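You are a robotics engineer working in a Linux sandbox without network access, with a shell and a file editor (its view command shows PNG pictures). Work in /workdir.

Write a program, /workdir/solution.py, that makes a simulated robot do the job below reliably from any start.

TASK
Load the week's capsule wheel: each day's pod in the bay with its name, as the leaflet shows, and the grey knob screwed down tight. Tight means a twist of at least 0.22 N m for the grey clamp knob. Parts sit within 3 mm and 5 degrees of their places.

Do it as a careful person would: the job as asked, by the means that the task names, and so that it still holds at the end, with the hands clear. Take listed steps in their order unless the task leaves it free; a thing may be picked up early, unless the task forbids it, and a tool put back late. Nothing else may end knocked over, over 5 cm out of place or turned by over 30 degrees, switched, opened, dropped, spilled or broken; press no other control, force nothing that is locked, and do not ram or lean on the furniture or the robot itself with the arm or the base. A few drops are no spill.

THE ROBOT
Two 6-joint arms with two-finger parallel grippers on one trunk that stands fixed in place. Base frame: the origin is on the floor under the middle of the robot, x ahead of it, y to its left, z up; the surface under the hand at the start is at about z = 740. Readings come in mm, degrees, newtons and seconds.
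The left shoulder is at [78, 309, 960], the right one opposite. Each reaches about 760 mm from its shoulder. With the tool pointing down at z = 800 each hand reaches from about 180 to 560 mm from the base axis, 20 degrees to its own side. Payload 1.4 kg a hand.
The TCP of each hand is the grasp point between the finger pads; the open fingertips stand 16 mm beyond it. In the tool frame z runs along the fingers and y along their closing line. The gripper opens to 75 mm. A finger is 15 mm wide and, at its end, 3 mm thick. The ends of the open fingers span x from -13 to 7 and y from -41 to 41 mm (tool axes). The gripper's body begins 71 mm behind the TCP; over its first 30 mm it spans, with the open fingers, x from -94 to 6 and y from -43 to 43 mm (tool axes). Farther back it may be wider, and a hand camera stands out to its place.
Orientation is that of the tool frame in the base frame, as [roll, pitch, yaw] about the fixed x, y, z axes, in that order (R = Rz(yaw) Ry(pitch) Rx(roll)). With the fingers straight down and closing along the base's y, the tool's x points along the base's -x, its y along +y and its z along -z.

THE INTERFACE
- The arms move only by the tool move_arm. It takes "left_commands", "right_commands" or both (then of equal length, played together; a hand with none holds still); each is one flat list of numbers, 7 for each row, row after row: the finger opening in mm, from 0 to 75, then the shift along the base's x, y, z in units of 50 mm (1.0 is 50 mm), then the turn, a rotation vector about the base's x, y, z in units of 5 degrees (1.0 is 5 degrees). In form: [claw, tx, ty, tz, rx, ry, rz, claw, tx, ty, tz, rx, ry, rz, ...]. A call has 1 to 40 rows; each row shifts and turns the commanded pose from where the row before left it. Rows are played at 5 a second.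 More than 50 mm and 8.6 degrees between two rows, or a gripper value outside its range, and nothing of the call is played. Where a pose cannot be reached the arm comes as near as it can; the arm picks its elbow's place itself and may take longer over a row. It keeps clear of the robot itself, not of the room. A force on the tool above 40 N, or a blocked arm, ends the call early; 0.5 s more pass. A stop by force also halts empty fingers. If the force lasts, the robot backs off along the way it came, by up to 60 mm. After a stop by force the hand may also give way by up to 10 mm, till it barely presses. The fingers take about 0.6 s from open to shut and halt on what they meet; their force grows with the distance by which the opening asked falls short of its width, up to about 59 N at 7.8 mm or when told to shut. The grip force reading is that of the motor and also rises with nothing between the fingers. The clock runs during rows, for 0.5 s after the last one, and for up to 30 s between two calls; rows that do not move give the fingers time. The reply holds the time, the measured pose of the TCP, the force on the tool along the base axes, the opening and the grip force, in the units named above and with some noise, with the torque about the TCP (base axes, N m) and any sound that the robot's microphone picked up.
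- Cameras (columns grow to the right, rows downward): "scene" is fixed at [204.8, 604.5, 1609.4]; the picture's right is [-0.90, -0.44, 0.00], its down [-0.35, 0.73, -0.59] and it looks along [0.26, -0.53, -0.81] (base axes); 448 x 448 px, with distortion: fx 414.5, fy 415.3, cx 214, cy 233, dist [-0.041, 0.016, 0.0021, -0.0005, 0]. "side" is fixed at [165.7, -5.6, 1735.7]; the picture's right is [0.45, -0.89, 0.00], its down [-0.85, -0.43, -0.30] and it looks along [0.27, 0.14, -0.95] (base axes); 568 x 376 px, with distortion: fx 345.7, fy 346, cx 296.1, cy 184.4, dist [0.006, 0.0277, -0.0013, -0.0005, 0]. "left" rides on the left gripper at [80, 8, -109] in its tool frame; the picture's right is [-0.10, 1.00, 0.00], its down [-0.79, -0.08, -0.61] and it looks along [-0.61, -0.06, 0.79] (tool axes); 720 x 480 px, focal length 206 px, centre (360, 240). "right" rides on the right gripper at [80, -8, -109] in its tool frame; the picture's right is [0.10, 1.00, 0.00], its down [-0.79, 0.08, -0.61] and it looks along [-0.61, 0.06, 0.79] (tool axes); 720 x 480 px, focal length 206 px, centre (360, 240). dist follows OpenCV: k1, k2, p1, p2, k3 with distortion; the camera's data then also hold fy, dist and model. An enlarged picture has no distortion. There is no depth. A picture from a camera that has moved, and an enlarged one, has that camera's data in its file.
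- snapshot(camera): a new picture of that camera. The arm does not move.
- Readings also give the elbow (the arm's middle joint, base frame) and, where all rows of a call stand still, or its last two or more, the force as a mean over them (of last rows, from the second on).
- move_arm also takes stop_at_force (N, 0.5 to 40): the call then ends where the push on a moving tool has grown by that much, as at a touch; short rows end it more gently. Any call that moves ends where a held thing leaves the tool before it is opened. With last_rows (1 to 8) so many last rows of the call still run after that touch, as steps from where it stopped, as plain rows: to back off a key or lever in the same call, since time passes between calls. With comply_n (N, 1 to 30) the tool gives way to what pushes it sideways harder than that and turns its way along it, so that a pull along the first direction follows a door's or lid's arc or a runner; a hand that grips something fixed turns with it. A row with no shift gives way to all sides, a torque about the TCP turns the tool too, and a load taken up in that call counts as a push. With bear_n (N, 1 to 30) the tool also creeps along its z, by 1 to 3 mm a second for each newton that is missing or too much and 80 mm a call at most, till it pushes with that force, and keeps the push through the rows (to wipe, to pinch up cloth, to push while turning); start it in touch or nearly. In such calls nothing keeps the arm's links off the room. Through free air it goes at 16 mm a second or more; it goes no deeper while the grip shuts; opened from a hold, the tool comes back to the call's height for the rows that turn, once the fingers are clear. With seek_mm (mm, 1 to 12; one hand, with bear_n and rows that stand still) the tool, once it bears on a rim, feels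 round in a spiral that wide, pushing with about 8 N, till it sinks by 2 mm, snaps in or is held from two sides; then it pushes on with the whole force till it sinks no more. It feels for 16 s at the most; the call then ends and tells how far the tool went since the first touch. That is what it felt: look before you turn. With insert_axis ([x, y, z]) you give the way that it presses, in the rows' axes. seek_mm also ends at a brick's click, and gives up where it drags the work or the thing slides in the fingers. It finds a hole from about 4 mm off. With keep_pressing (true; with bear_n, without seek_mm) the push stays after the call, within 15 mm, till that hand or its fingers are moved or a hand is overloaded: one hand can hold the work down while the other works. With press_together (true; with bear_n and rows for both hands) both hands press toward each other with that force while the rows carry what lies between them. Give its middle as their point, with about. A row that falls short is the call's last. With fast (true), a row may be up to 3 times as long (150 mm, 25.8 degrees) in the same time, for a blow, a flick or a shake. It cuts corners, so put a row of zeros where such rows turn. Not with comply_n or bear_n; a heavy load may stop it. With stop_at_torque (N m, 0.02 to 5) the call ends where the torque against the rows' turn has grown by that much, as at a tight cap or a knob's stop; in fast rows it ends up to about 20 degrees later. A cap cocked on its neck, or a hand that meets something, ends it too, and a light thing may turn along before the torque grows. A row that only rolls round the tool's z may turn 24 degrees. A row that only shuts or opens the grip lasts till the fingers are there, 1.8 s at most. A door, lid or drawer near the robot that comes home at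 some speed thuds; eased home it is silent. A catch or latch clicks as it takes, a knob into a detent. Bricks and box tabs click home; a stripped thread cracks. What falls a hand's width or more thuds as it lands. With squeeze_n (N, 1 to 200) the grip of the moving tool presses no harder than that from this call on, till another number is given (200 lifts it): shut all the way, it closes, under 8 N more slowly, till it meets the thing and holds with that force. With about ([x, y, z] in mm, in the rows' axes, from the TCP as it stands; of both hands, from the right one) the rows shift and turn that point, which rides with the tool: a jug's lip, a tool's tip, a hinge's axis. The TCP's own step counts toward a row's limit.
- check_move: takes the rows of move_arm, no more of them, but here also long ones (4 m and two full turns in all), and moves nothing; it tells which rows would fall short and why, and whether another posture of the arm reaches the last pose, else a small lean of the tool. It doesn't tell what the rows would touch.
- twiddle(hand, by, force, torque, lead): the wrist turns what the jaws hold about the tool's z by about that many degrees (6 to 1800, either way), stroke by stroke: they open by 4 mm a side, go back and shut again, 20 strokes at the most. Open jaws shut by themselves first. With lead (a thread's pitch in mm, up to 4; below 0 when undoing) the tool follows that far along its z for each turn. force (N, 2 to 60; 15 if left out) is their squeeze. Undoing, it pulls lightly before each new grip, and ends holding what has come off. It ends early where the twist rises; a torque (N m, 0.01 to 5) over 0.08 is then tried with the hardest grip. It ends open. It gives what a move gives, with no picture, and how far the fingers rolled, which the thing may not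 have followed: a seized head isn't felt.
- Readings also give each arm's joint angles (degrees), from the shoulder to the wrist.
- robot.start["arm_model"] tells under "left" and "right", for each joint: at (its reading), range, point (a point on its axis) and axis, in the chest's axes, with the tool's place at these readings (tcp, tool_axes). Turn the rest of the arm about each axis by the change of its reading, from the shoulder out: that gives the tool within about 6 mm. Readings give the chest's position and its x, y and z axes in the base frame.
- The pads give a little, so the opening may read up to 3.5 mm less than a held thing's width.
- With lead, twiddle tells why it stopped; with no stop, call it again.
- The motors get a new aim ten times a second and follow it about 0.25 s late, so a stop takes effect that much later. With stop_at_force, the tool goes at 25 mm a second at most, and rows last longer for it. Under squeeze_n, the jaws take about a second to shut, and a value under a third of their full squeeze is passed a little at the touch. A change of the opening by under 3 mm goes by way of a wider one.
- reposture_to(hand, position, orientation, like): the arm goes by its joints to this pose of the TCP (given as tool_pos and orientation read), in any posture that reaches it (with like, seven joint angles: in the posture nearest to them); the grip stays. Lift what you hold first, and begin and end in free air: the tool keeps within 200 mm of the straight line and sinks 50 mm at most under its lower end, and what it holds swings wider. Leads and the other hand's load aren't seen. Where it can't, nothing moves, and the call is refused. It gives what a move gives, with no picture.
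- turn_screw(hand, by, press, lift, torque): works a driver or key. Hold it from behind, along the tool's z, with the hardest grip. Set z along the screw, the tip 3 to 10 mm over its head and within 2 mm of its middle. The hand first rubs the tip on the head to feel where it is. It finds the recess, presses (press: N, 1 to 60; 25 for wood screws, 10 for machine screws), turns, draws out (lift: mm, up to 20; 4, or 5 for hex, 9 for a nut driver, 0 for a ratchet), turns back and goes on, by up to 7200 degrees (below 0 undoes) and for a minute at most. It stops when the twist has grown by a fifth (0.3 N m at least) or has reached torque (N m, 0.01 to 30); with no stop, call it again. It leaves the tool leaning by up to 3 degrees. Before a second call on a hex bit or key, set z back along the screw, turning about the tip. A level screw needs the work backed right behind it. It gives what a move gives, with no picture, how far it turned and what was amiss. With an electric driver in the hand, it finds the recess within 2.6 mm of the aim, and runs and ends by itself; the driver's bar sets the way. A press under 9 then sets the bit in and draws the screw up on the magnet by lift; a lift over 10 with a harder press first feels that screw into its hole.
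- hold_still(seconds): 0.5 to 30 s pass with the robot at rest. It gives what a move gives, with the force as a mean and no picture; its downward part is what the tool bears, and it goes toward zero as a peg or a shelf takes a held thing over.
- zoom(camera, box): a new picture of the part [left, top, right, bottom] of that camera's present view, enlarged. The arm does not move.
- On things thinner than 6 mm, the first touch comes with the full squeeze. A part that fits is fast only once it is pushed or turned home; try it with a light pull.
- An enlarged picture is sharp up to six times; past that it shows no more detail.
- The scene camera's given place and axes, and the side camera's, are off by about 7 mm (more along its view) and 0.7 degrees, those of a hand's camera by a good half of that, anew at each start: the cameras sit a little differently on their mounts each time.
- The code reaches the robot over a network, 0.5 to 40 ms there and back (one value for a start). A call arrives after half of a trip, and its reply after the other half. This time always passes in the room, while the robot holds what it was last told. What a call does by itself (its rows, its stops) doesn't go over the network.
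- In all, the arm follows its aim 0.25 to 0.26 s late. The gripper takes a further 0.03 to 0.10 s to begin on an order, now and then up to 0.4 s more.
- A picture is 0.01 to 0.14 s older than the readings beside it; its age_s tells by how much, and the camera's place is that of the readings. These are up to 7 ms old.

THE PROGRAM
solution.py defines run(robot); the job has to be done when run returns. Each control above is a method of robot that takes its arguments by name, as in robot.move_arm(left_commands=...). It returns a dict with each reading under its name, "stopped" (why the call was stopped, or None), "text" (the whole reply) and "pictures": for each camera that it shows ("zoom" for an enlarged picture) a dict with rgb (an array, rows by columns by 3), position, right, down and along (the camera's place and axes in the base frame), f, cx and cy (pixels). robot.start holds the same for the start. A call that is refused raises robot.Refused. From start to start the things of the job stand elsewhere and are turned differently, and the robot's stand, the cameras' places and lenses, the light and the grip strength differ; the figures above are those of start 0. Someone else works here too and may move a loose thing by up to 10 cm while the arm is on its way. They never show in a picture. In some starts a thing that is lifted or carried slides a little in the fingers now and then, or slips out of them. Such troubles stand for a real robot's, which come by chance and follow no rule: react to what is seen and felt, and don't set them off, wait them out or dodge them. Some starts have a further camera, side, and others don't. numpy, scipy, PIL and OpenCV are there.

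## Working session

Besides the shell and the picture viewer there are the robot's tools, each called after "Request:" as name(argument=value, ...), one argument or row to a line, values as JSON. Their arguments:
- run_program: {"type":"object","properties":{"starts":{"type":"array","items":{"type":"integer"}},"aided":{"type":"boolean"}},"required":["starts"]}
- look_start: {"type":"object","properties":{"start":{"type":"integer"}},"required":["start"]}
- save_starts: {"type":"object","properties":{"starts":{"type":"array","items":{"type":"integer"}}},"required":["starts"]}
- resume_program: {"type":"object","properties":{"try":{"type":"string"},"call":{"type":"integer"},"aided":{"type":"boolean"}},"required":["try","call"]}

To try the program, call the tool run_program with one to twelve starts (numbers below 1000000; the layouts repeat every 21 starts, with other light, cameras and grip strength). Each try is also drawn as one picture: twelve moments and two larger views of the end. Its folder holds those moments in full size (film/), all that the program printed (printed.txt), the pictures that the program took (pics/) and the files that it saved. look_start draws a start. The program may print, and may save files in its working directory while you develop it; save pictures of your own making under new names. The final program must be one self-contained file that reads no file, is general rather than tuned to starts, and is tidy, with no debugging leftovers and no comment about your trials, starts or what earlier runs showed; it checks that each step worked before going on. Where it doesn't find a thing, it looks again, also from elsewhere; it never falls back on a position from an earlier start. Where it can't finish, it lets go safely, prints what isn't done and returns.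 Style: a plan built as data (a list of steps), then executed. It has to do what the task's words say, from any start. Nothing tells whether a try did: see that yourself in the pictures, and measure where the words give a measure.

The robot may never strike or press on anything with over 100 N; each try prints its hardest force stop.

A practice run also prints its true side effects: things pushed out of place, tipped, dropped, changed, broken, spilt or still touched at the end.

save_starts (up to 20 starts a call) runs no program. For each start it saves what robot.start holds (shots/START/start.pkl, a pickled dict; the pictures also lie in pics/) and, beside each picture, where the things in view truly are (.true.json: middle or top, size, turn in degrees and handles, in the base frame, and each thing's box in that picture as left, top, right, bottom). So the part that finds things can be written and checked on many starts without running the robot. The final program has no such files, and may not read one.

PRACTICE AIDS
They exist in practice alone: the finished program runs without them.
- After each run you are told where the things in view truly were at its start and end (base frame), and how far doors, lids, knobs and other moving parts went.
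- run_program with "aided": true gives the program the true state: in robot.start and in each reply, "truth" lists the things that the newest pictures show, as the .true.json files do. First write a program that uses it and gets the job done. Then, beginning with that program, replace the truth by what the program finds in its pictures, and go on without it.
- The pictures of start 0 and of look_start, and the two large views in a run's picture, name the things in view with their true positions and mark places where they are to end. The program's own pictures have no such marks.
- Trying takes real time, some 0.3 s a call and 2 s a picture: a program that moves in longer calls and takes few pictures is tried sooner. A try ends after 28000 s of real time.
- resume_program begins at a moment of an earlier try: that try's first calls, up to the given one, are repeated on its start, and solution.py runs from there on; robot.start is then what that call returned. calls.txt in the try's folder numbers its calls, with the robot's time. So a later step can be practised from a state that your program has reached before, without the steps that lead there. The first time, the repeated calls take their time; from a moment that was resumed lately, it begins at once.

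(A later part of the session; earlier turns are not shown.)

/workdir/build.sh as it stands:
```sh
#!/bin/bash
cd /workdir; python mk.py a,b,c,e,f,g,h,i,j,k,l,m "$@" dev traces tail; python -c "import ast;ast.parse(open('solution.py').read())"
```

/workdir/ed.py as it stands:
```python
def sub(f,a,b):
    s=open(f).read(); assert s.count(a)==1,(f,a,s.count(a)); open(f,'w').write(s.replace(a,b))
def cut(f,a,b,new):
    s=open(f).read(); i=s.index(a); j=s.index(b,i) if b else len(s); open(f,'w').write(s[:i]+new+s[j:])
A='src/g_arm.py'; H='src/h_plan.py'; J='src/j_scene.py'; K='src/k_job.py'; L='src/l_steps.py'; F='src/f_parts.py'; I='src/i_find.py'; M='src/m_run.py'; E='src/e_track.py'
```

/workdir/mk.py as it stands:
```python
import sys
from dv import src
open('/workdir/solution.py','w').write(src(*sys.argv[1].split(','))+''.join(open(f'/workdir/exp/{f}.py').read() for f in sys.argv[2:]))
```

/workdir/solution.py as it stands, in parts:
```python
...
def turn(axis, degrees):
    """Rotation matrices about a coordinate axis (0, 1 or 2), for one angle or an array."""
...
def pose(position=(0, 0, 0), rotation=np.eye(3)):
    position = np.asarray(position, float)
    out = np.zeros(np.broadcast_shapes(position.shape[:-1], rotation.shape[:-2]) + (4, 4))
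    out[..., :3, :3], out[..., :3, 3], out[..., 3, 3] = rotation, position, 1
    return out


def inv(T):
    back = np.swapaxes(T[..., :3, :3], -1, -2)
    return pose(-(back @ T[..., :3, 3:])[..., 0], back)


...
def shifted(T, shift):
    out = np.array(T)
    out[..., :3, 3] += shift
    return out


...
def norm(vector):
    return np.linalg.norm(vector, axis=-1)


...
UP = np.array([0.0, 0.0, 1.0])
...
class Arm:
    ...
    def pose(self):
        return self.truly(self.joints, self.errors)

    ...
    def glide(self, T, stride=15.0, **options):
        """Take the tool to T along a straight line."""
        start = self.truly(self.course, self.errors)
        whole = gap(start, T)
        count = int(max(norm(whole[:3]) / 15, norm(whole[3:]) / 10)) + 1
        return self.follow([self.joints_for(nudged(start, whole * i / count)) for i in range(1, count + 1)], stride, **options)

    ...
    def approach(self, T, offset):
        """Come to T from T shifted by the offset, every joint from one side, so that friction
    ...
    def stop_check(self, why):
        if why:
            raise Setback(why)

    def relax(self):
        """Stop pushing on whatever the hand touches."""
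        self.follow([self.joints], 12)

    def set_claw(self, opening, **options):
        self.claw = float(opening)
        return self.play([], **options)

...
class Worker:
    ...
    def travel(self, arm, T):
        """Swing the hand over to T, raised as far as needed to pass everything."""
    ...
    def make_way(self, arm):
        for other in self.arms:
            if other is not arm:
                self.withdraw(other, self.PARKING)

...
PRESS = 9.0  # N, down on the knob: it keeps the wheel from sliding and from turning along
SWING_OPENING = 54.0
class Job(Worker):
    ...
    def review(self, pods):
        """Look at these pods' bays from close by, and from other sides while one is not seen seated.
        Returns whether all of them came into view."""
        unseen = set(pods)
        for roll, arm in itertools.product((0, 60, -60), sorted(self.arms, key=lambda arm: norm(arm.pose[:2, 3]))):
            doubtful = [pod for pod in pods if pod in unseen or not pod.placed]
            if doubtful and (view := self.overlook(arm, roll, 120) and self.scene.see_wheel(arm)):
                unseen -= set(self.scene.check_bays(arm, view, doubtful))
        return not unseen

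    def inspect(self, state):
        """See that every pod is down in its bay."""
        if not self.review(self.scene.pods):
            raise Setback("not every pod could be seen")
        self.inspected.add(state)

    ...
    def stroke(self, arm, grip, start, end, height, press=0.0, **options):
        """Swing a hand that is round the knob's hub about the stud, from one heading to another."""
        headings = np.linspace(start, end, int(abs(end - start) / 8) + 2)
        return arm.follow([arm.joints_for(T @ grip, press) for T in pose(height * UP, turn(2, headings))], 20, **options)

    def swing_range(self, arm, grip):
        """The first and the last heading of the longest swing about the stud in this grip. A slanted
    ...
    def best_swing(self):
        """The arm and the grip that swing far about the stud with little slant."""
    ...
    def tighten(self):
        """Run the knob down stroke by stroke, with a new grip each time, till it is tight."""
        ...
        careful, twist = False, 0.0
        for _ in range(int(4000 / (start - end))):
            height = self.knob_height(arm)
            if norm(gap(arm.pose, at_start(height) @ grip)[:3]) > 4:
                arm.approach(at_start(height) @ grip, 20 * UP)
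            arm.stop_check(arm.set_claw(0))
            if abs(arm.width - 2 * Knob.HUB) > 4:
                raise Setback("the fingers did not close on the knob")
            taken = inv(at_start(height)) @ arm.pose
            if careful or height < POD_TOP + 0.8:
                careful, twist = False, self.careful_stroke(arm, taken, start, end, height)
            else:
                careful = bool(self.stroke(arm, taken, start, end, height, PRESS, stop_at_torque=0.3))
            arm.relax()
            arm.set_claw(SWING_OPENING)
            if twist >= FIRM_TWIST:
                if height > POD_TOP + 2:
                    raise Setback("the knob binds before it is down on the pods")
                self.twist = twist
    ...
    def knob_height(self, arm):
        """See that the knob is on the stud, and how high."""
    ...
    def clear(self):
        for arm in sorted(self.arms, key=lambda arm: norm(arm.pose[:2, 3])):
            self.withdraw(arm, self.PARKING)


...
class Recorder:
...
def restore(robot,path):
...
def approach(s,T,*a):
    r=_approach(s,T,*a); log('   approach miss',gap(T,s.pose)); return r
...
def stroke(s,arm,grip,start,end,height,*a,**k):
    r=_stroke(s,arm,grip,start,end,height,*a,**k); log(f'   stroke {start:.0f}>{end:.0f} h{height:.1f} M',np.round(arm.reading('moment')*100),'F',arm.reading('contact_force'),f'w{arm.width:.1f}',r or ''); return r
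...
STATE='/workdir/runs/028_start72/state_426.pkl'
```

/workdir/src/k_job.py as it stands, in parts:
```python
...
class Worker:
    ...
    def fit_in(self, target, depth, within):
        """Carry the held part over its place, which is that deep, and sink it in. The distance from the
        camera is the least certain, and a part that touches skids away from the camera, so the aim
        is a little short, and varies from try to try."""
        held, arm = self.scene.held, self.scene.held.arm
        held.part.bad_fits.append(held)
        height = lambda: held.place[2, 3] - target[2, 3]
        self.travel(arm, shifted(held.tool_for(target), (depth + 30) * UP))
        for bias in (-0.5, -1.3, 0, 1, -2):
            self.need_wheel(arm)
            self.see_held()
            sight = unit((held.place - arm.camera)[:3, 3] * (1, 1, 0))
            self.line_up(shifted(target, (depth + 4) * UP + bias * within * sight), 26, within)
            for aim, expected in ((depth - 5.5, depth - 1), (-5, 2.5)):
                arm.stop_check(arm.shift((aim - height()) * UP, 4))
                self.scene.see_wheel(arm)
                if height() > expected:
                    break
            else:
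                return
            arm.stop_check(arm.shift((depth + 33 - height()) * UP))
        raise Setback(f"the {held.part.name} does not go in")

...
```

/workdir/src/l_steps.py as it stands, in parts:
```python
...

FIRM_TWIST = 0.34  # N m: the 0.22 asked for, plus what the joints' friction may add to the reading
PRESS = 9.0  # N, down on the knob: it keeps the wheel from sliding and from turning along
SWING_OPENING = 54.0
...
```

```bash
cd /workdir; grep -E "best_swing|stroke|learn|SETBACK|STOP|SOUND|review|check_b" runs/030_start72/log.txt | cut -c1-140 | awk 'NR<62'; echo ...; grep -E "best_swing|stroke|learn|SETBACK|STOP|SOUND|review|check_b" runs/030_start72/log.txt | cut -c1-140 | tail -60;  grep -E "knob_height" runs/030_start72/log.txt | awk '{printf "%s ", $NF}'
```

```text
[430 516s]    learn left fit1.00/158 [0.4 1.2 0.  0.1 0.  0.1]
[431 516s]    learn right fit0.99/156 [-0.6  0.  -0.5 -0.   0.1  0. ]
[431 516s]    best_swing -> [left,[-5.  0. 26.] h180.0 t165.0] 
[434 524s]    learn left fit0.98/125 [-0.1 -0.5  0.2  0.2  0.  -0.1]
[439 530s] STOPPED stopped in row 5 (left hand): the torque grew by the amount asked; the commanded pose is now the measured one
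[439 530s]    stroke 55>-75 h48.8 M [  0. -15.  -2.] F [-6.   1.6  0.4] w29.2 stopped in row 5 (left hand): the torque grew by the amount as
[442 534s]    stroke 52>55 h49.8 M [-4. -6.  2.] F [-4.6  0.4  0.2] w54.1 
[443 534s]    learn left fit0.97/113 [-1.9  2.2 -0.4  0.2 -0.   1.7]
[448 540s]    stroke 55>50 h48.8 M [12. -6.  5.] F [-4.1  0.6  8.8] w28.8 
[449 541s]    stroke 50>45 h48.8 M [-30. -84.   9.] F [-5.   1.4  9.7] w28.8 
[450 542s]    stroke 45>40 h48.8 M [-24. -85.   9.] F [-1.5 -0.7 10.2] w28.8 
[451 543s]    stroke 40>35 h48.8 M [10. 20.  5.] F [ 2.8 -0.6 11.3] w28.8 
[452 544s]    stroke 35>30 h48.8 M [-27. -91.  11.] F [-0.9  0.  11.3] w28.8 
[453 545s]    stroke 30>25 h48.8 M [ -3. -34.   5.] F [ 1.1 -0.3 10.7] w28.8 
[454 546s]    stroke 25>20 h48.8 M [  2. -19.   5.] F [ 1.3 -0.1 10.9] w28.8 
[455 546s]    stroke 20>15 h48.8 M [-14. -67.  10.] F [ 4.6 -1.   9.1] w28.8 
[456 547s]    stroke 15>10 h48.8 M [  5. -10.   4.] F [-2.9  0.1  9.6] w28.8 
[457 548s]    stroke 10>5 h48.8 M [-16. -53.   8.] F [-1.9  0.5 10.5] w28.8 
[458 549s]    stroke 5>-0 h48.8 M [-20. -18.   7.] F [ 4.4 -0.4  9.4] w28.8 
[459 550s]    stroke -0>-5 h48.8 M [ -3. -33.   8.] F [ 0.8 -0.8 10.8] w28.8 
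[460 551s]    stroke -5>-10 h48.8 M [13. 13. 12.] F [-7.2  0.6 10.1] w28.8 
[461 552s]    stroke -10>-15 h48.8 M [-33. -65.   6.] F [-4.5  0.5 10.5] w28.8 
[462 553s]    stroke -15>-20 h48.8 M [ -6. -25.   8.] F [-1.5  0.5 10.6] w28.8 
[463 554s]    stroke -20>-25 h48.8 M [ -6. -12.   2.] F [ 2.1 -1.  10.5] w28.8 
[464 555s]    stroke -25>-30 h48.8 M [ -6. -12.   5.] F [-1.1  0.2  9.4] w28.8 
[465 556s]    stroke -30>-35 h48.8 M [-14. -33.   4.] F [-4.2  0.6  9.5] w28.8 
[466 556s]    stroke -35>-40 h48.8 M [  3. -32.  12.] F [ 1.3 -1.   9.8] w28.8 
[467 557s]    stroke -40>-45 h48.8 M [ 3. 28.  4.] F [-1.8  0.1 11.6] w28.8 
[468 558s]    stroke -45>-50 h48.8 M [ -7. -35.   7.] F [-1.6  0.3 11.4] w28.8 
[469 559s]    stroke -50>-55 h48.8 M [-19. -48.   7.] F [-5.9  0.1 10.9] w28.8 
[470 560s]    stroke -55>-60 h48.8 M [  7. -19.   3.] F [-6.5  0.1  9.8] w28.8 
[471 561s]    stroke -60>-65 h48.8 M [  5. -28.  11.] F [-11.1   0.7  10.1] w28.8 
[472 562s]    stroke -65>-70 h48.8 M [-11.  -7.   4.] F [-3.1  0.4 11.2] w28.8 
[473 563s]    stroke -70>-75 h48.8 M [  9. -26.   6.] F [ 6.6 -1.2 11. ] w28.8 
[473 563s]    careful_stroke left [-5.3 -0.  23.9] h179.6 t165.1 54.88 -> 0.00 
[476 571s]    stroke -76>53 h49.8 M [-4. -8. -1.] F [-8.6  2.7  0.2] w53.7 
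[477 571s]    learn left fit0.99/108 [-0.1 -1.7  0.2  0.1 -0.1 -0.2]
[480 578s]    stroke 53>-82 h48.3 M [ 4. -4.  5.] F [-8.7  0.  10.5] w29.5 
[483 585s]    stroke -81>53 h49.3 M [-8. -4.  1.] F [-3.   0.5 -0.2] w53.4 
[484 585s]    learn left fit0.95/111 [ 0.4  0.1 -0.1  0.2 -0.1 -0.1]
[487 588s] STOPPED stopped in row 4 (left hand): the torque grew by the amount asked; the commanded pose is now the measured one
[487 588s]    stroke 53>-82 h48.0 M [ 7. -9. -9.] F [-1.6  0.  -0.3] w30.2 stopped in row 4 (left hand): the torque grew by the amount asked
[490 590s]    stroke 52>53 h49.0 M [-1. -1. -1.] F [ 3.6 -0.9  0.4] w53.8 
[491 590s]    learn left fit0.94/114 [ 0.7  0.1  0.6  0.1 -0.2  0.1]
[494 593s]    stroke 53>48 h48.0 M [18. 12. 12.] F [ 8.9 -1.9 10.9] w30.1 
[495 594s]    stroke 48>43 h48.0 M [ 24. -22.  13.] F [-11.    2.9   9.3] w30.1 
[496 595s]    stroke 43>38 h48.0 M [ -8. -24.   3.] F [ 1.4 -0.5 11.1] w29.8 
[497 596s]    stroke 38>33 h48.0 M [ -7. -27.   9.] F [-2.5 -0.9 10.7] w29.8 
[498 597s]    stroke 33>28 h48.0 M [ -5. -17.   6.] F [ 1.9 -0.6 10.4] w29.8 
[499 598s]    stroke 28>23 h48.0 M [-20. -15.   7.] F [ 2.2 -0.3 10.6] w29.8 
[500 599s]    stroke 23>18 h48.0 M [ 5. 12.  1.] F [ 2.2 -1.4 10.4] w29.8 
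[501 600s]    stroke 18>13 h48.0 M [-8. -3.  6.] F [ 0.3  0.5 10.4] w29.8 
[502 601s]    stroke 13>8 h48.0 M [ -7. -12.  13.] F [-4.7  0.3 11.4] w29.8 
[503 602s]    stroke 8>3 h48.0 M [-15. -10.   7.] F [ 1.4 -0.6 11.9] w29.8 
[504 602s]    stroke 3>-2 h48.0 M [-5. 11. 10.] F [-6.6 -0.8 10.3] w29.7 
[505 603s]    stroke -2>-7 h48.0 M [-22.  -1.  10.] F [ 0.6  0.3 10.4] w29.7 
[506 604s]    stroke -7>-12 h48.0 M [-15. -20.   6.] F [-4.4  0.4 10. ] w29.7 
[507 605s]    stroke -12>-17 h48.0 M [-16.   6.  13.] F [ 4.9 -0.2 10.4] w29.7 
[508 606s]    stroke -17>-22 h48.0 M [-18.  14.   7.] F [ 4.8 -1.6  9.4] w29.7 
[509 607s]    stroke -22>-27 h48.0 M [-10. -18.  10.] F [-3.3  0.1  9.8] w29.7 
[510 608s]    stroke -27>-32 h48.0 M [-19. -18.  12.] F [-9.9  0.7  9.5] w29.7 
...
[757 913s]    stroke 27>22 h42.3 M [11. 12.  5.] F [ 4.  -1.3 10.6] w30.1 
[758 914s]    stroke 22>17 h42.3 M [-22. -24.  10.] F [ 5.7 -0.8  9.5] w30.1 
[759 915s]    stroke 17>12 h42.3 M [-14.  -3.  10.] F [ 2.5 -0.5 10.7] w30.1 
[760 916s]    stroke 12>7 h42.3 M [ -9. -47.  10.] F [-11.4   1.1   9.1] w30.1 
[761 917s]    stroke 7>2 h42.3 M [  7. -16.   7.] F [-0.5  0.2 10. ] w30.0 
[762 918s]    stroke 2>-3 h42.3 M [-19.  -8.   6.] F [-2.   0.9  9.8] w30.0 
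[763 919s]    stroke -3>-8 h42.3 M [-6.  6.  9.] F [-0.7  1.1  9.7] w30.0 
[764 920s]    stroke -8>-13 h42.3 M [  1. -32.  10.] F [ 2.5 -1.2  7.8] w30.0 
[765 920s]    stroke -13>-18 h42.3 M [-17. -13.   9.] F [-1.   1.1 10.7] w30.0 
[766 921s]    stroke -18>-23 h42.3 M [-20.  16.   8.] F [ 1.1 -0.8 11. ] w30.0 
[767 922s]    stroke -23>-28 h42.3 M [-8.  5.  9.] F [-1.3  0.7  9.6] w30.0 
[768 923s]    stroke -28>-33 h42.3 M [-14.  19.   6.] F [-0.7  0.6 10.7] w30.0 
[769 924s]    stroke -33>-38 h42.3 M [-10.  24.   7.] F [-2.1  0.8 10.9] w30.0 
[770 925s]    stroke -38>-43 h42.3 M [-13. -48.  11.] F [-11.3   1.2  10.1] w30.0 
[771 926s]    stroke -43>-48 h42.3 M [ -2. -35.   5.] F [-2.4  0.6 12.1] w30.0 
[772 927s]    stroke -48>-53 h42.3 M [ -1. -34.   5.] F [-2.8  0.9 10.6] w29.7 
[773 928s]    stroke -53>-58 h42.3 M [-3. 41.  6.] F [-3.2  0.4 10.1] w29.7 
[774 929s]    stroke -58>-63 h42.3 M [-7. 62.  4.] F [-1.4  0.2 10.9] w29.7 
[775 930s]    stroke -63>-68 h42.3 M [ 1. 81.  4.] F [ 7.5 -0.6 12. ] w29.7 
[776 930s]    stroke -68>-73 h42.3 M [-4. 33.  6.] F [-3.2 -0.1 10.6] w29.7 
[777 931s]    stroke -73>-78 h42.3 M [-1.  8.  5.] F [-2.7  0.7 10.8] w29.7 
[777 931s]    careful_stroke left [-4.7 -0.1 27.3] h-179.5 t165.2 52.16 -> 0.00 
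[780 939s]    stroke -76>52 h43.3 M [-4. -4.  4.] F [-2.8  0.9 -1.1] w53.5 
[781 939s]    learn left fit0.94/113 [ 0.4  0.3  0.3  0.  -0.   0. ]
[784 941s]    stroke 52>47 h42.0 M [32. 30.  7.] F [ 2.6 -0.1 11.5] w30.7 
[785 942s]    stroke 47>42 h42.0 M [26. 30.  2.] F [ 4.3 -1.1 10.9] w30.7 
[786 943s]    stroke 42>37 h42.0 M [ -6. -42.  11.] F [ 0.9 -0.6 11.4] w30.7 
[787 944s]    stroke 37>32 h42.0 M [ 7.  7. 10.] F [ 2.8 -0.4 10.9] w30.7 
[788 945s]    stroke 32>27 h42.0 M [29. 13. 10.] F [ 1.9 -3.   9.7] w30.7 
[789 946s]    stroke 27>22 h42.0 M [ -6. -21.   6.] F [0.1 0.4 9.8] w30.7 
[790 947s]    stroke 22>17 h42.0 M [7. 0. 7.] F [ 1.2 -1.  10. ] w30.7 
[791 948s]    stroke 17>12 h42.0 M [-20. -46.  -3.] F [-11.8   1.5   8.3] w30.7 
[792 948s]    stroke 12>7 h42.0 M [-18. -26.  14.] F [ 0.5 -1.  10.1] w30.7 
[793 949s]    stroke 7>2 h42.0 M [-10.   1.   8.] F [-1.   0.4  9.8] w30.7 
[794 950s]    stroke 2>-3 h42.0 M [-23. -38.  11.] F [-3.8  1.  10.8] w30.7 
[795 951s]    stroke -3>-8 h42.0 M [  0. -46.  12.] F [-11.2  -0.1   9.5] w30.7 
[796 952s]    stroke -8>-13 h42.0 M [ 0. 35.  6.] F [ 4.5 -0.7 11.2] w30.7 
[797 953s]    stroke -13>-18 h42.0 M [ -9. -36.   8.] F [-5.2  0.3  9.4] w30.7 
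[798 954s]    stroke -18>-23 h42.0 M [-15. -20.   6.] F [-4.1  0.8  9.9] w30.7 
[799 955s]    stroke -23>-28 h42.0 M [-8.  5.  8.] F [-1.8  0.2  9.5] w30.7 
[800 956s]    stroke -28>-33 h42.0 M [ 0. 23.  8.] F [ 0.7 -0.5 11.3] w30.7 
[801 957s]    stroke -33>-38 h42.0 M [-4. 28. 25.] F [-3.   1.1 11.6] w30.7 
[802 958s]    stroke -38>-43 h42.0 M [  4. -38.  18.] F [ 4.4 -0.6  9.5] w30.7 
[803 958s]    stroke -43>-48 h42.0 M [-16.  25.  26.] F [ 0.5 -0.4 11.3] w30.7 
[804 960s]    stroke -48>-53 h42.0 M [ 15. -71.  49.] F [-12.7   1.1  10.5] w30.7 
[805 960s]    stroke -53>-58 h42.0 M [-8. 32. 39.] F [-1.4 -0.7 11.2] w30.7 
[806 961s]    stroke -58>-63 h42.0 M [  0. -30.  51.] F [-4.9 -0.8 10. ] w30.7 
[807 962s]    stroke -63>-68 h42.0 M [-1.  2. 67.] F [-2.4 -0.8 10. ] w30.7 
[807 962s]    careful_stroke left [-6.4  0.3 25.3] h-179.9 t165.4 52.11 -> 0.51 
[812 970s]    learn left fit0.96/130 [-0.3  0.8 -0.6 -0.1  0.  -0.2]
[812 970s]    check_bays left  [Mon,Tue,Wed,Thu,Fri,Sat,Sun] -> [Mon,Wed,Sun] 
[815 979s]    learn right fit0.97/125 [-2.2 -4.5 -0.7 -0.   0.1 -0.9]
[815 979s]    check_bays right  [Tue,Thu,Fri,Sat] -> [] 
[818 988s]    learn left fit0.97/134 [ 0.  -0.6 -0.2  0.  -0.1 -0.2]
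[818 988s]    check_bays left  [Tue,Thu,Fri,Sat] -> [Tue,Thu,Sat] 
[821 996s]    learn right fit0.99/121 [0.  0.1 0.2 0.1 0.  0. ]
[821 996s]    check_bays right  [Fri] -> [] 
[824 1005s]    learn left fit0.98/121 [-0.9 -0.9  0.  -0.   0.  -0.1]
[824 1005s]    check_bays left  [Fri] -> [Fri] 
[824 1005s]    review [Mon,Tue,Wed,Thu,Fri,Sat,Sun] -> True 
48.81 48.83 48.33 47.97 48.04 47.54 46.91 46.76 46.42 46.32 45.82 45.43 44.79 44.68 44.07 43.96 43.47 43.01 42.63 42.26 41.97 
```

```bash
cd /workdir; python - <<'E'
from ed import *
sub(L,'''            taken = inv(at_start(height)) @ arm.pose
''','''            taken = inv(at_start(height)) @ arm.pose
            arm.stop_check(self.stroke(arm, taken, start, start, height, PRESS))
''')
sub(L,"for roll, arm in itertools.product((0, 60, -60), sorted(self.arms, key=lambda arm: norm(arm.pose[:2, 3]))):",
"for arm, roll in itertools.product(sorted(self.arms, key=lambda arm: norm(arm.pose[:2, 3])), (0, 60, -60)):")
E
for d in runs/028_start*; do echo -n "$d "; grep -E "stroke .*M \[" $d/log.txt | tail -6 | sed -E 's/.*M \[ *-?[0-9]+\. +-?[0-9]+\. +(-?[0-9]+)\.\].*/\1/' | tr '\n' ' '; echo; done
cat > exp/e23.py <<'E'

def run(robot):
    job=restore(Recorder(robot),STATE)
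    try:
        job.tighten(); job.inspect('clamped')
        arm,grip=job.best_swing(); start,end=job.swing_range(arm,grip); job.make_way(arm); arm.claw=SWING_OPENING
        at=lambda h: pose(h*UP,turn(2,start))
        job.travel(arm,at(72)@grip); h=job.knob_height(arm); arm.approach(at(h)@grip,20*UP); arm.set_claw(0)
        taken=inv(at(h))@arm.pose
        for a in np.arange(start,start-70,-5): job.stroke(arm,taken,a,a-5,h,24)
        arm.relax(); arm.set_claw(SWING_OPENING); arm.glide(shifted(arm.pose,30*UP)); job.knob_height(arm)
    except Setback as e: print('setback',e)
    job.clear()
E
python mk.py a,b,c,e,f,g,h,i,j,k,l,m dev traces e23; echo "STATE='/workdir/runs/028_start72/state_426.pkl'" >> solution.py
```

```text
runs/028_start22 13 17 24 24 53 73 
runs/028_start23 35 43 42 24 49 65 
runs/028_start25 18 22 31 38 45 66 
runs/028_start26 22 32 34 35 50 76 
runs/028_start35 16 20 32 38 56 54 
runs/028_start38 5 14 21 28 43 64 
runs/028_start42 12 34 22 38 46 59 
runs/028_start45 19 28 -2 20 59 49 
runs/028_start50 36 31 10 -3 44 57 
runs/028_start63 37 9 17 33 55 55 
runs/028_start66 -4 36 27 19 55 66 
runs/028_start72 0 21 35 42 46 54 
```

Request:
resume_program(
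  try="028_start72",
  call=426,
  aided=true,
)

```text
start 72: the program ran to its end; ended at 901 s after 248 calls; force stops 0; side effects: none; picture: runs/031_start72/film.png
truly, at the start (base frame, mm): red monday pod middle [409.0, 38.0, 754.0], turned -114.0 degrees; orange tuesday pod middle [439.0, 550.0, 754.0], turned -168.0 degrees; yellow wednesday pod middle [615.0, -140.0, 754.0], turned 24.0 degrees; green thursday pod middle [714.0, 198.0, 766.0], turned -9.0 degrees; blue friday pod middle [538.0, 50.0, 766.0], turned 21.0 degrees; purple saturday pod middle [404.0, 374.0, 754.0], turned -14.0 degrees; pink sunday pod middle [498.0, -81.0, 766.0], turned 175.0 degrees; grey clamp knob middle [590.0, 492.0, 763.0], turned -128.0 degrees; divider middle [565.0, -400.0, 774.0], turned 0.0 degrees; slotted block middle [565.0, -400.0, 750.0], turned 0.0 degrees
truly, at the end (base frame, mm): red monday pod middle [500.0, 210.0, 780.0], turned -91.0 degrees; orange tuesday pod middle [521.0, 250.0, 780.0], turned -142.0 degrees; yellow wednesday pod middle [566.0, 259.0, 780.0], turned 166.0 degrees; green thursday pod middle [600.0, 229.0, 780.0], turned 115.0 degrees; blue friday pod middle [598.0, 185.0, 780.0], turned 63.0 degrees; purple saturday pod middle [562.0, 157.0, 780.0], turned 12.0 degrees; pink sunday pod middle [519.0, 169.0, 780.0], turned -40.0 degrees; grey clamp knob middle [552.0, 208.0, 805.0], turned 170.0 degrees; cloth tray middle [325.0, -625.0, 762.0], turned -90.0 degrees; divider middle [565.0, -400.0, 774.0], turned 0.0 degrees; slotted block middle [565.0, -400.0, 750.0], turned 0.0 degrees; pod wheel middle [552.0, 208.0, 780.0], turned -91.0 degrees
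```

```bash
cd /workdir; grep -E "best_swing|learn|SETBACK|STOP|SOUND|review|check_b" runs/031_start72/log.txt | cut -c1-140; grep -E "stroke" runs/031_start72/log.txt | tail -30 | cut -c1-120;  grep -E "knob_height" runs/031_start72/log.txt | awk '{printf "%s ", $NF}'
```

```text
[430 516s]    learn left fit1.00/158 [0.4 1.2 0.  0.1 0.  0.1]
[431 516s]    learn right fit0.99/156 [-0.6  0.1 -0.5 -0.   0.1  0. ]
[431 516s]    best_swing -> [left,[-5.  0. 26.] h180.0 t165.0] 
[434 524s]    learn left fit0.97/124 [-0.1 -0.5  0.1  0.2 -0.  -0.1]
[444 544s]    learn left fit0.95/114 [-0.1  0.1  0.1  0.2 -0.1  0. ]
[452 561s]    learn left fit0.92/112 [ 0.1  1.6 -0.6  0.1  0.1  0.2]
[460 578s]    learn left fit0.94/105 [ 0.1 -1.6  0.4  0.1 -0.1 -0.2]
[468 595s]    learn left fit0.89/111 [-0.   0.3  0.1  0.1 -0.1  0. ]
[476 612s]    learn left fit0.97/114 [ 0.1 -0.8  0.2  0.  -0.1 -0. ]
[484 628s]    learn left fit0.92/112 [ 0.1  0.2  0.1  0.1 -0.1  0.1]
[494 647s]    learn left fit0.89/109 [ 0.   0.2 -0.1  0.1  0.  -0. ]
[504 666s]    learn left fit0.92/110 [-0.1  1.2 -0.3  0.1  0.1  0.3]
[512 683s]    learn left fit0.95/107 [ 0.4 -2.   0.3  0.  -0.  -0.3]
[520 701s]    learn left fit0.92/111 [ 0.1 -0.1 -0.1  0.1 -0.  -0.2]
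[530 721s]    learn left fit0.91/109 [ 0.3  0.3  0.4  0.1 -0.1  0.1]
[538 737s]    learn left fit0.92/108 [ 0.2 -0.2 -0.1  0.1 -0.   0. ]
[546 752s]    learn left fit0.96/110 [ 0.2 -0.6  0.2  0.1 -0.   0.1]
[556 772s]    learn left fit0.91/114 [-0.7  0.6 -0.4  0.1  0.  -0. ]
[591 809s]    learn left fit0.95/109 [ 0.5 -1.2  0.8  0.  -0.1  0. ]
[624 843s]    learn left fit0.91/109 [ 0.6 -0.4  0.5  0.1 -0.1  0. ]
[644 863s]    learn left fit1.00/142 [ 0.9  1.9  0.4 -0.2  0.  -0.8]
[644 863s]    check_bays left  [Mon,Tue,Wed,Thu,Fri,Sat,Sun] -> [Mon,Tue,Wed,Sun] 
[646 866s]    learn left fit0.96/133 [-0.1 -1.6 -0.2  0.  -0.  -0.6]
[646 866s]    check_bays left  [Thu,Fri,Sat] -> [Thu,Sat] 
[648 871s]    learn left fit0.98/120 [ 0.   1.6 -0.2 -0.1  0.1 -0.1]
[648 871s]    check_bays left  [Fri] -> [Fri] 
[648 871s]    review [Mon,Tue,Wed,Thu,Fri,Sat,Sun] -> True 
[648 871s]    best_swing -> [left,[-5.  0. 26.] h180.0 t165.0] 
[650 874s]    learn left fit0.97/126 [ 0.5 -1.  -0.1  0.2 -0.  -0.4]
[672 898s]    learn left fit0.98/122 [ 0.4  0.3  0.4 -0.1 -0.1 -0.4]
[620 836s]    careful_stroke left [-5.2  0.3 28.4] h179.7 t164.6 54.55 -> 0.00 
[623 843s]    stroke -75>54 h43.4 M [-9. 15. -4.] F [13.6 -2.6 -0.7] w53.8 
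[627 846s]    stroke 54>54 h42.0 M [-52. -71.   3.] F [5.4 0.5 8.9] w28.9 
[628 847s]    stroke 54>49 h42.0 M [-50. -75.   3.] F [-1.3  2.5  8.6] w28.9 
[629 848s]    stroke 49>44 h42.0 M [-26. -29.   8.] F [1.4 0.  9.4] w28.9 
[630 849s]    stroke 44>39 h42.0 M [-3.  8.  3.] F [ 2.1 -0.4  9.8] w28.9 
[631 850s]    stroke 39>34 h42.0 M [-17. -25.   8.] F [1.7 1.2 8.8] w28.9 
[632 850s]    stroke 34>29 h42.0 M [-37. -46.  17.] F [ 0.3  0.9 10.5] w28.9 
[633 851s]    stroke 29>24 h42.0 M [  2. -14.  13.] F [ 2.3 -0.8  9.6] w28.9 
[634 852s]    stroke 24>19 h42.0 M [-28. -33.  22.] F [0.6 1.4 9.4] w28.9 
[635 853s]    stroke 19>14 h42.0 M [-19.   7.  24.] F [ 2.5 -0.2  9.2] w28.9 
[636 854s]    stroke 14>9 h42.0 M [-21. -51.  41.] F [ 2.  -0.1  9.5] w28.9 
[637 855s]    stroke 9>4 h42.0 M [ -4. -39.  42.] F [-0.9 -1.2  8.9] w28.9 
[638 856s]    stroke 4>-1 h42.0 M [-11.  -8.  57.] F [ 1.7 -0.4  9.6] w28.9 
[639 857s]    stroke -1>-6 h42.0 M [-17.  -1.  50.] F [-6.4  1.1  8.7] w28.9 
[639 857s]    careful_stroke left [-6.8 -0.2 26.4] h179.8 t164.7 54.41 -> 0.50 
[655 881s]    stroke 55>50 h41.5 M [ 25. -13.  50.] F [ 0.5 -0.8 26.9] w29.3 
[656 882s]    stroke 50>45 h41.5 M [  6. -65.  42.] F [ 4.2 -1.4 26.7] w29.1 
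[657 882s]    stroke 45>40 h41.5 M [ 19. -69.  88.] F [-7.1 -0.5 25.3] w28.7 
[658 884s]    stroke 40>35 h41.5 M [ 36.  11. 106.] F [ 5.9 -3.2 26.6] w28.7 
[659 884s]    stroke 35>30 h41.5 M [ 18. -39. 101.] F [-1.1 -1.4 25.1] w28.7 
[660 885s]    stroke 30>25 h41.5 M [ 28. -22. 114.] F [ 0.2 -1.2 26.6] w28.7 
[661 886s]    stroke 25>20 h41.5 M [ 39. -16. 130.] F [ 1.5 -3.3 26.3] w28.7 
[662 887s]    stroke 20>15 h41.5 M [ 12. -38. 132.] F [-5.3 -2.  25.5] w28.7 
[663 888s]    stroke 15>10 h41.5 M [ 41.  19. 154.] F [ 5.7 -3.6 26. ] w28.8 
[664 889s]    stroke 10>5 h41.5 M [ 41.  -6. 165.] F [ 1.6 -3.3 26.6] w28.9 
[665 890s]    stroke 5>0 h41.5 M [ 35.  -5. 187.] F [ 0.6 -2.9 26.1] w29.0 
[666 891s]    stroke 0>-5 h41.5 M [ 32. -29. 162.] F [-5.1 -1.4 25.1] w29.5 
[667 892s]    stroke -5>-10 h41.5 M [ 20. -43. 165.] F [-0.6 -2.8 27.6] w30.3 
[668 892s]    stroke -10>-15 h41.5 M [  5. -30. 164.] F [-2.9 -2.  25.6] w31.1 
48.87 48.45 47.82 47.60 47.09 46.61 46.23 45.74 45.19 44.85 44.35 44.06 43.49 43.06 42.56 42.36 41.96 41.47 41.25 
```

```bash
cd /workdir; python - <<'E'
from ed import *
sub(L,"FIRM_TWIST = 0.34  # N m","FIRM_TWIST = 0.42  # N m")
sub(L,"PRESS = 9.0 ","PRESS = 11.0 ")
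E
awk '/> seat Tue/{f=1} /> seat Wed/{f=0} f' runs/028_start25/log.txt | grep -E "next_tr|held|SETBACK|STOP|SOUND|> |approach" | cut -c1-150
```

```text
[95 117s] > seat Tue
[95 117s] > survey Tue
[96 122s]    travel left [-188.5  194.8  288. ] h-179.5 t153.0 -> None 
[97 125s]    travel right [-178.2 -213.2  288. ] h-175.9 t153.0 -> None 
[98 125s]    check_bays left  [Mon] -> [Mon] 
[99 125s]    check_bays right  [Mon] -> [Mon] 
[102 125s]    measure left Tue -> [ 98.9 258.6  14.1] h14.3 t0.6 fit1.00/125 [-0.8 -0.1  0.3 -0.1  0.   0. ] 
[103 125s]    measure right Wed -> [-109.9 -327.1   10.4] h14.9 t26.9 fit0.99/110 [-0.2  0.2  1.2 -0.1 -0.   0.1] 
[104 125s]    measure left Thu -> [-142.5  208.4    3.4] h81.0 t21.9 fit0.92/94 [ 2.1  0.1 -4.7  0.1  0.1  0.1] 
[105 125s]    measure right Fri -> [   3.7 -344.9    1. ] h-59.4 t0.6 fit1.00/117 [ 1.4 -0.4 -0.9 -0.1 -0.   0. ] 
[106 125s]    measure left Sat -> [-40.5 352.4   1.9] h160.0 t0.3 fit0.99/126 [-0.6 -0.4  0.3 -0.   0.   0. ] 
[107 125s]    measure right Sun -> [ -50.6 -206.    16.1] h8.1 t0.7 fit0.97/112 [-0.9 -0.1  1.9 -0.1 -0.   0. ] 
[108 125s]    measure left cla -> [ 70.7 169.7  -1.3] h-0.0 t0.1 fit0.87/146 [ 0.6 -0.2 -0.9 -0.   0.1 -0. ] 
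[108 125s]    search [left,right] [Tue,Wed,Thu,Fri,Sat,Sun,cla] -> None 
[108 125s]    next_transfer True -> <left Tue w40 slant10 room11 FINAL> 
[108 125s] > pick <left Tue w40 slant10 room11 FINAL>
[109 130s]    travel right [-186.7 -516.5  268. ] h-175.9 t160.0 -> None 
[110 134s]    travel left [ 98.5 258.   70.7] h-75.8 t169.8 -> None 
[111 134s]    measure left Tue -> [102.2 259.3  14.3] h14.3 t1.6 fit0.95/107 [ 3.2  0.8  0.1 -1.2 -0.4 -0.1] 
[113 138s]    approach miss [-2.3 -0.2 -2.5  0.1  0.3  0.1]
[114 138s]    measure left Tue -> [102.1 259.1  14.1] h14.3 t1.7 fit0.95/107 [-0.1 -0.2 -0.1  0.  -0.1 -0. ] 
[117 141s]    measure_held fit0.92/77 [ 0.3  0.   0.1  0.1  0.1 -0. ] w39.2
[117 141s]    next_transfer True -> <left Tue w40 slant10 room11 FINAL> 
[117 141s] > fit_in [-32.4  40.7  28. ] h128.6 t0.0 8.00
[119 150s]    travel left [-32.4  40.7  81.3] h38.6 t170.2 -> None 
[120 150s]    held at [-1.4  1.  37.8 -0.   0.6  0. ] F [ 0.  -0.4  0.4]
[121 150s]    measure_held fit0.89/75 [-0.1 -0.   0.  -0.1  0.2  0. ] w39.2
[123 153s]    approach miss [-1.3  0.3 -0.4 -0.   0.3 -0.2]
[124 153s]    held at [-1.5 -0.5 11.6 -0.   0.3 -0.4] F [-1.6 -0.5  0.9]
[126 157s]    approach miss [-0.8  0.7 -0.1  0.3  0.3  0.1]
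[127 157s]    held at [ 0.6  0.6 12.   0.3  0.1  0.2] F [ 0.4 -1.6  0.4]
[129 159s]    held at [0.6 0.6 3.6 0.4 0.1 0.2] F [ 0.1 -0.8  0.4]
[131 160s]    held at [0.7 0.6 2.8 0.4 0.1 0.2] F [-1.7  0.5  6.2]
[133 162s]    held at [ 2.6 -0.8 31.6  0.2  0.1  0.2] F [ 0.4 -0.6 -1.4]
[134 162s]    measure_held fit0.93/78 [ 0.1  0.  -0.2 -0.   0.1 -0. ] w39.2
[136 165s]    approach miss [ 0.  -0.2  0.8  0.1  0.3 -0.2]
[137 165s]    held at [ 1.2  0.4 13.   0.1  0.3 -0.2] F [-1.   0.6  1. ]
[139 167s]    held at [ 0.6  1.   3.1  0.1  0.3 -0.3] F [-0.7  0.7  1.3]
[141 169s]    held at [0.8 0.9 2.7 0.1 0.2 0. ] F [-0.5  0.5  6. ]
[143 171s]    held at [ 1.   0.7 30.3  0.2  0.3 -0. ] F [-0.3 -0.4 -1.5]
[144 171s]    measure_held fit0.89/75 [-0.1  0.   0.2  0.   0.  -0. ] w39.2
[146 174s]    approach miss [-0.9 -0.7  0.4 -0.   0.4 -0.2]
[147 174s]    held at [-0.9 -1.  12.5 -0.1  0.3 -0.2] F [-1.  -0.2  1.1]
[149 177s]    approach miss [-0.4  0.3  0.7  0.1  0.1 -0. ]
[150 177s]    held at [ 0.4  1.3 12.2  0.1 -0.2  0.2] F [ 0.  -0.8  0.3]
[152 181s]    approach miss [-2.1 -0.3  0.3 -0.1  0.5 -0.1]
[153 181s]    held at [-1.9 -1.  12.1 -0.2  0.3 -0.1] F [-0.8 -1.6  3.1]
[155 185s]    approach miss [-0.5 -0.7 -0.9 -0.   0.3 -0.1]
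[156 185s]    held at [ 1.  -0.1 10.6  0.1 -0.1  0.1] F [-0.2  0.5  1.8]
[158 186s]    held at [ 0.7  0.2  3.   0.2 -0.1  0.1] F [ 0.3 -0.7  1.4]
[160 188s]    held at [ 0.8  0.1  2.5  0.1 -0.1  0.1] F [-3.5  2.6  5. ]
[162 190s]    held at [ 2.3 -0.3 32.3  0.2  0.1  0.1] F [-1.1 -0.5 -1.5]
[163 190s]    measure_held fit0.93/78 [ 0.1 -0.  -0.2 -0.  -0.  -0. ] w39.2
[165 193s]    approach miss [-0.5 -0.   0.  -0.1  0.2 -0.1]
[166 193s]    held at [-1.6 -0.7 12.1 -0.   0.2 -0.1] F [-0.6 -0.1  0.9]
[168 195s]    held at [-0.7 -0.2  6.2  0.  -0.  -0.1] F [-1.8 -0.7  1.4]
[170 196s]    held at [ 0.8 -0.   3.2 -0.1 -0.5 -0. ] F [-2.3  1.5  5.4]
[172 198s]    held at [ 0.3  0.4 29.2  0.3  0.2  0. ] F [-3.   2.6 -1.7]
[173 198s]    measure_held fit0.92/77 [-0.   0.   0.1  0.   0.1  0. ] w39.2
[175 201s]    approach miss [-0.  -0.9  0.5 -0.   0.2  0.1]
[176 201s]    held at [ 1.8  0.1 12.5 -0.   0.2 -0. ] F [-1.2 -0.2  1. ]
[178 205s]    approach miss [ 0.3 -0.6  0.8 -0.1  0.4 -0.3]
[179 205s]    held at [ 2.   1.3 12.4 -0.   0.3 -0.3] F [ 0.  -0.4  0.4]
[181 207s]    held at [ 1.   1.9  7.8  0.   0.4 -0.2] F [-1.7  0.5  3.6]
[182 208s] SETBACK in fit_in the Tuesday pod does not go in
[182 208s] > recover
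[183 209s]    next_transfer False -> <left Tue w40 slant9 room28 [-165.  -90.    2.] h120.0 t0.0> 
[183 209s] > stand [-165.  -90.    2.] h120.0 t0.0
[184 212s]    travel left [-164.9  -89.9   47.2] h30.0 t170.5 -> None 
[185 212s]    measure_held fit0.90/76 [ 0.1 -0.1 -0.1  0.1 -0.2 -0. ] w39.2
[186 215s] > release 9.00
[189 220s] > seat Tue
[189 220s] > survey Tue
[190 225s]    travel left [-169.6  335.   278. ] h-179.5 t160.0 -> None 
[191 228s]    travel right [-148.3 -351.5  278. ] h-175.9 t160.0 -> None 
[192 228s]    check_bays left  [Mon] -> [Mon] 
[193 228s]    check_bays right  [Mon] -> [Mon] 
[196 228s]    measure right Tue -> [-162.7  -89.9    1.8] h121.2 t0.2 fit0.97/114 [ 2.3  1.  -1.4  0.3 -0.1  1.1] 
[197 228s]    measure right Wed -> [-110.2 -327.7   10.5] h15.1 t27.1 fit0.97/108 [-0.7 -0.4  0.8  0.2 -0.1  0.2] 
[198 228s]    measure left Thu -> [-146.4  207.7    6.6] h80.1 t11.7 fit0.96/112 [-1.6 -0.5 -1.6 -1.9 10.   0.4] 
[199 228s]    measure right Fri -> [   2.8 -344.5    1.5] h-59.3 t0.0 fit0.98/115 [-0.3  0.2 -0.2  0.5  0.3  0.1] 
[200 228s]    measure left Sat -> [-40.2 352.6   1.4] h160.0 t0.3 fit0.98/117 [ 0.2  0.3 -0.5  0.  -0.1  0. ] 
[201 228s]    measure right Sun -> [ -50.1 -206.5   15.2] h7.8 t0.6 fit0.97/114 [-0.9 -0.7  1.1  0.1  0.1 -0.2] 
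[202 228s]    measure left cla -> [ 70.5 169.5  -1.3] h-0.0 t0.2 fit0.89/149 [ 1.4 -0.3 -1.3 -0.1  0.  -0. ] 
[202 228s]    search [left,right] [Tue,Wed,Thu,Fri,Sat,Sun,cla] -> None 
[202 228s]    next_transfer True -> <left Tue w40 slant0 room32 FINAL> 
[202 228s] > pick <left Tue w40 slant0 room32 FINAL>
[203 232s]    travel right [-186.7 -516.5  268. ] h-175.9 t160.0 -> None 
[204 236s]    travel left [-165.3  -91.6   57.8] h-148.8 t179.8 -> None 
[205 236s]    measure left Tue -> [-164.7  -91.7    2.4] h121.1 t0.1 fit0.96/109 [-1.9 -1.8  0.6 -0.2  0.1 -0.1] 
[207 239s]    approach miss [-0.5 -0.3  0.1  0.1  0.1 -0.1]
[208 239s]    measure left Tue -> [-163.4  -90.7    1.9] h120.9 t0.7 fit0.97/110 [ 1.3  0.9 -0.5 -0.4 -0.6 -0.2] 
[211 242s]    measure_held fit0.97/68 [-0.2  1.   0.3 -0.5  0.3 -0.1] w39.6
[211 242s]    next_transfer True -> <left Tue w40 slant0 room32 FINAL> 
[211 242s] > fit_in [-32.4  40.7  28. ] h128.6 t0.0 8.00
[212 245s]    travel left [-36.6  37.2  80.3] h-141.4 t179.9 -> None 
[213 245s]    held at [ 2.6  0.2 38.1  0.4 -0.3 -0.2] F [-2.3  0.5  0.4]
[214 245s]    measure_held fit0.97/68 [-0.2 -0.1  0.1 -0.   1.2 -0. ] w39.6
[216 248s]    approach miss [-0.3  0.5 -0.7  0.2  0.2 -0.1]
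[217 248s]    held at [-0.7  0.2 11.2  0.3  0.2 -0.1] F [-1.3 -0.3  0.5]
[219 250s]    held at [-0.7  0.1  2.3  0.2 -0.1 -0.1] F [ 7.2 -4.6 -0.6]
[221 252s]    held at [-0.6  0.2  0.   0.2 -0.1 -0.1] F [-2.7  0.8  3.8]
[221 252s] > release 4.00
[224 255s]    check_bays left  [Mon,Tue] -> [Mon,Tue] 
```

```bash
cd /workdir; python - <<'E'
from ed import *
sub(K,"(depth - 5.5, depth - 1), (-5, 2.5))","(depth - 5.5, depth - 1), (-5, 3.5))")
E
./build.sh
```

```text
(no output)
```

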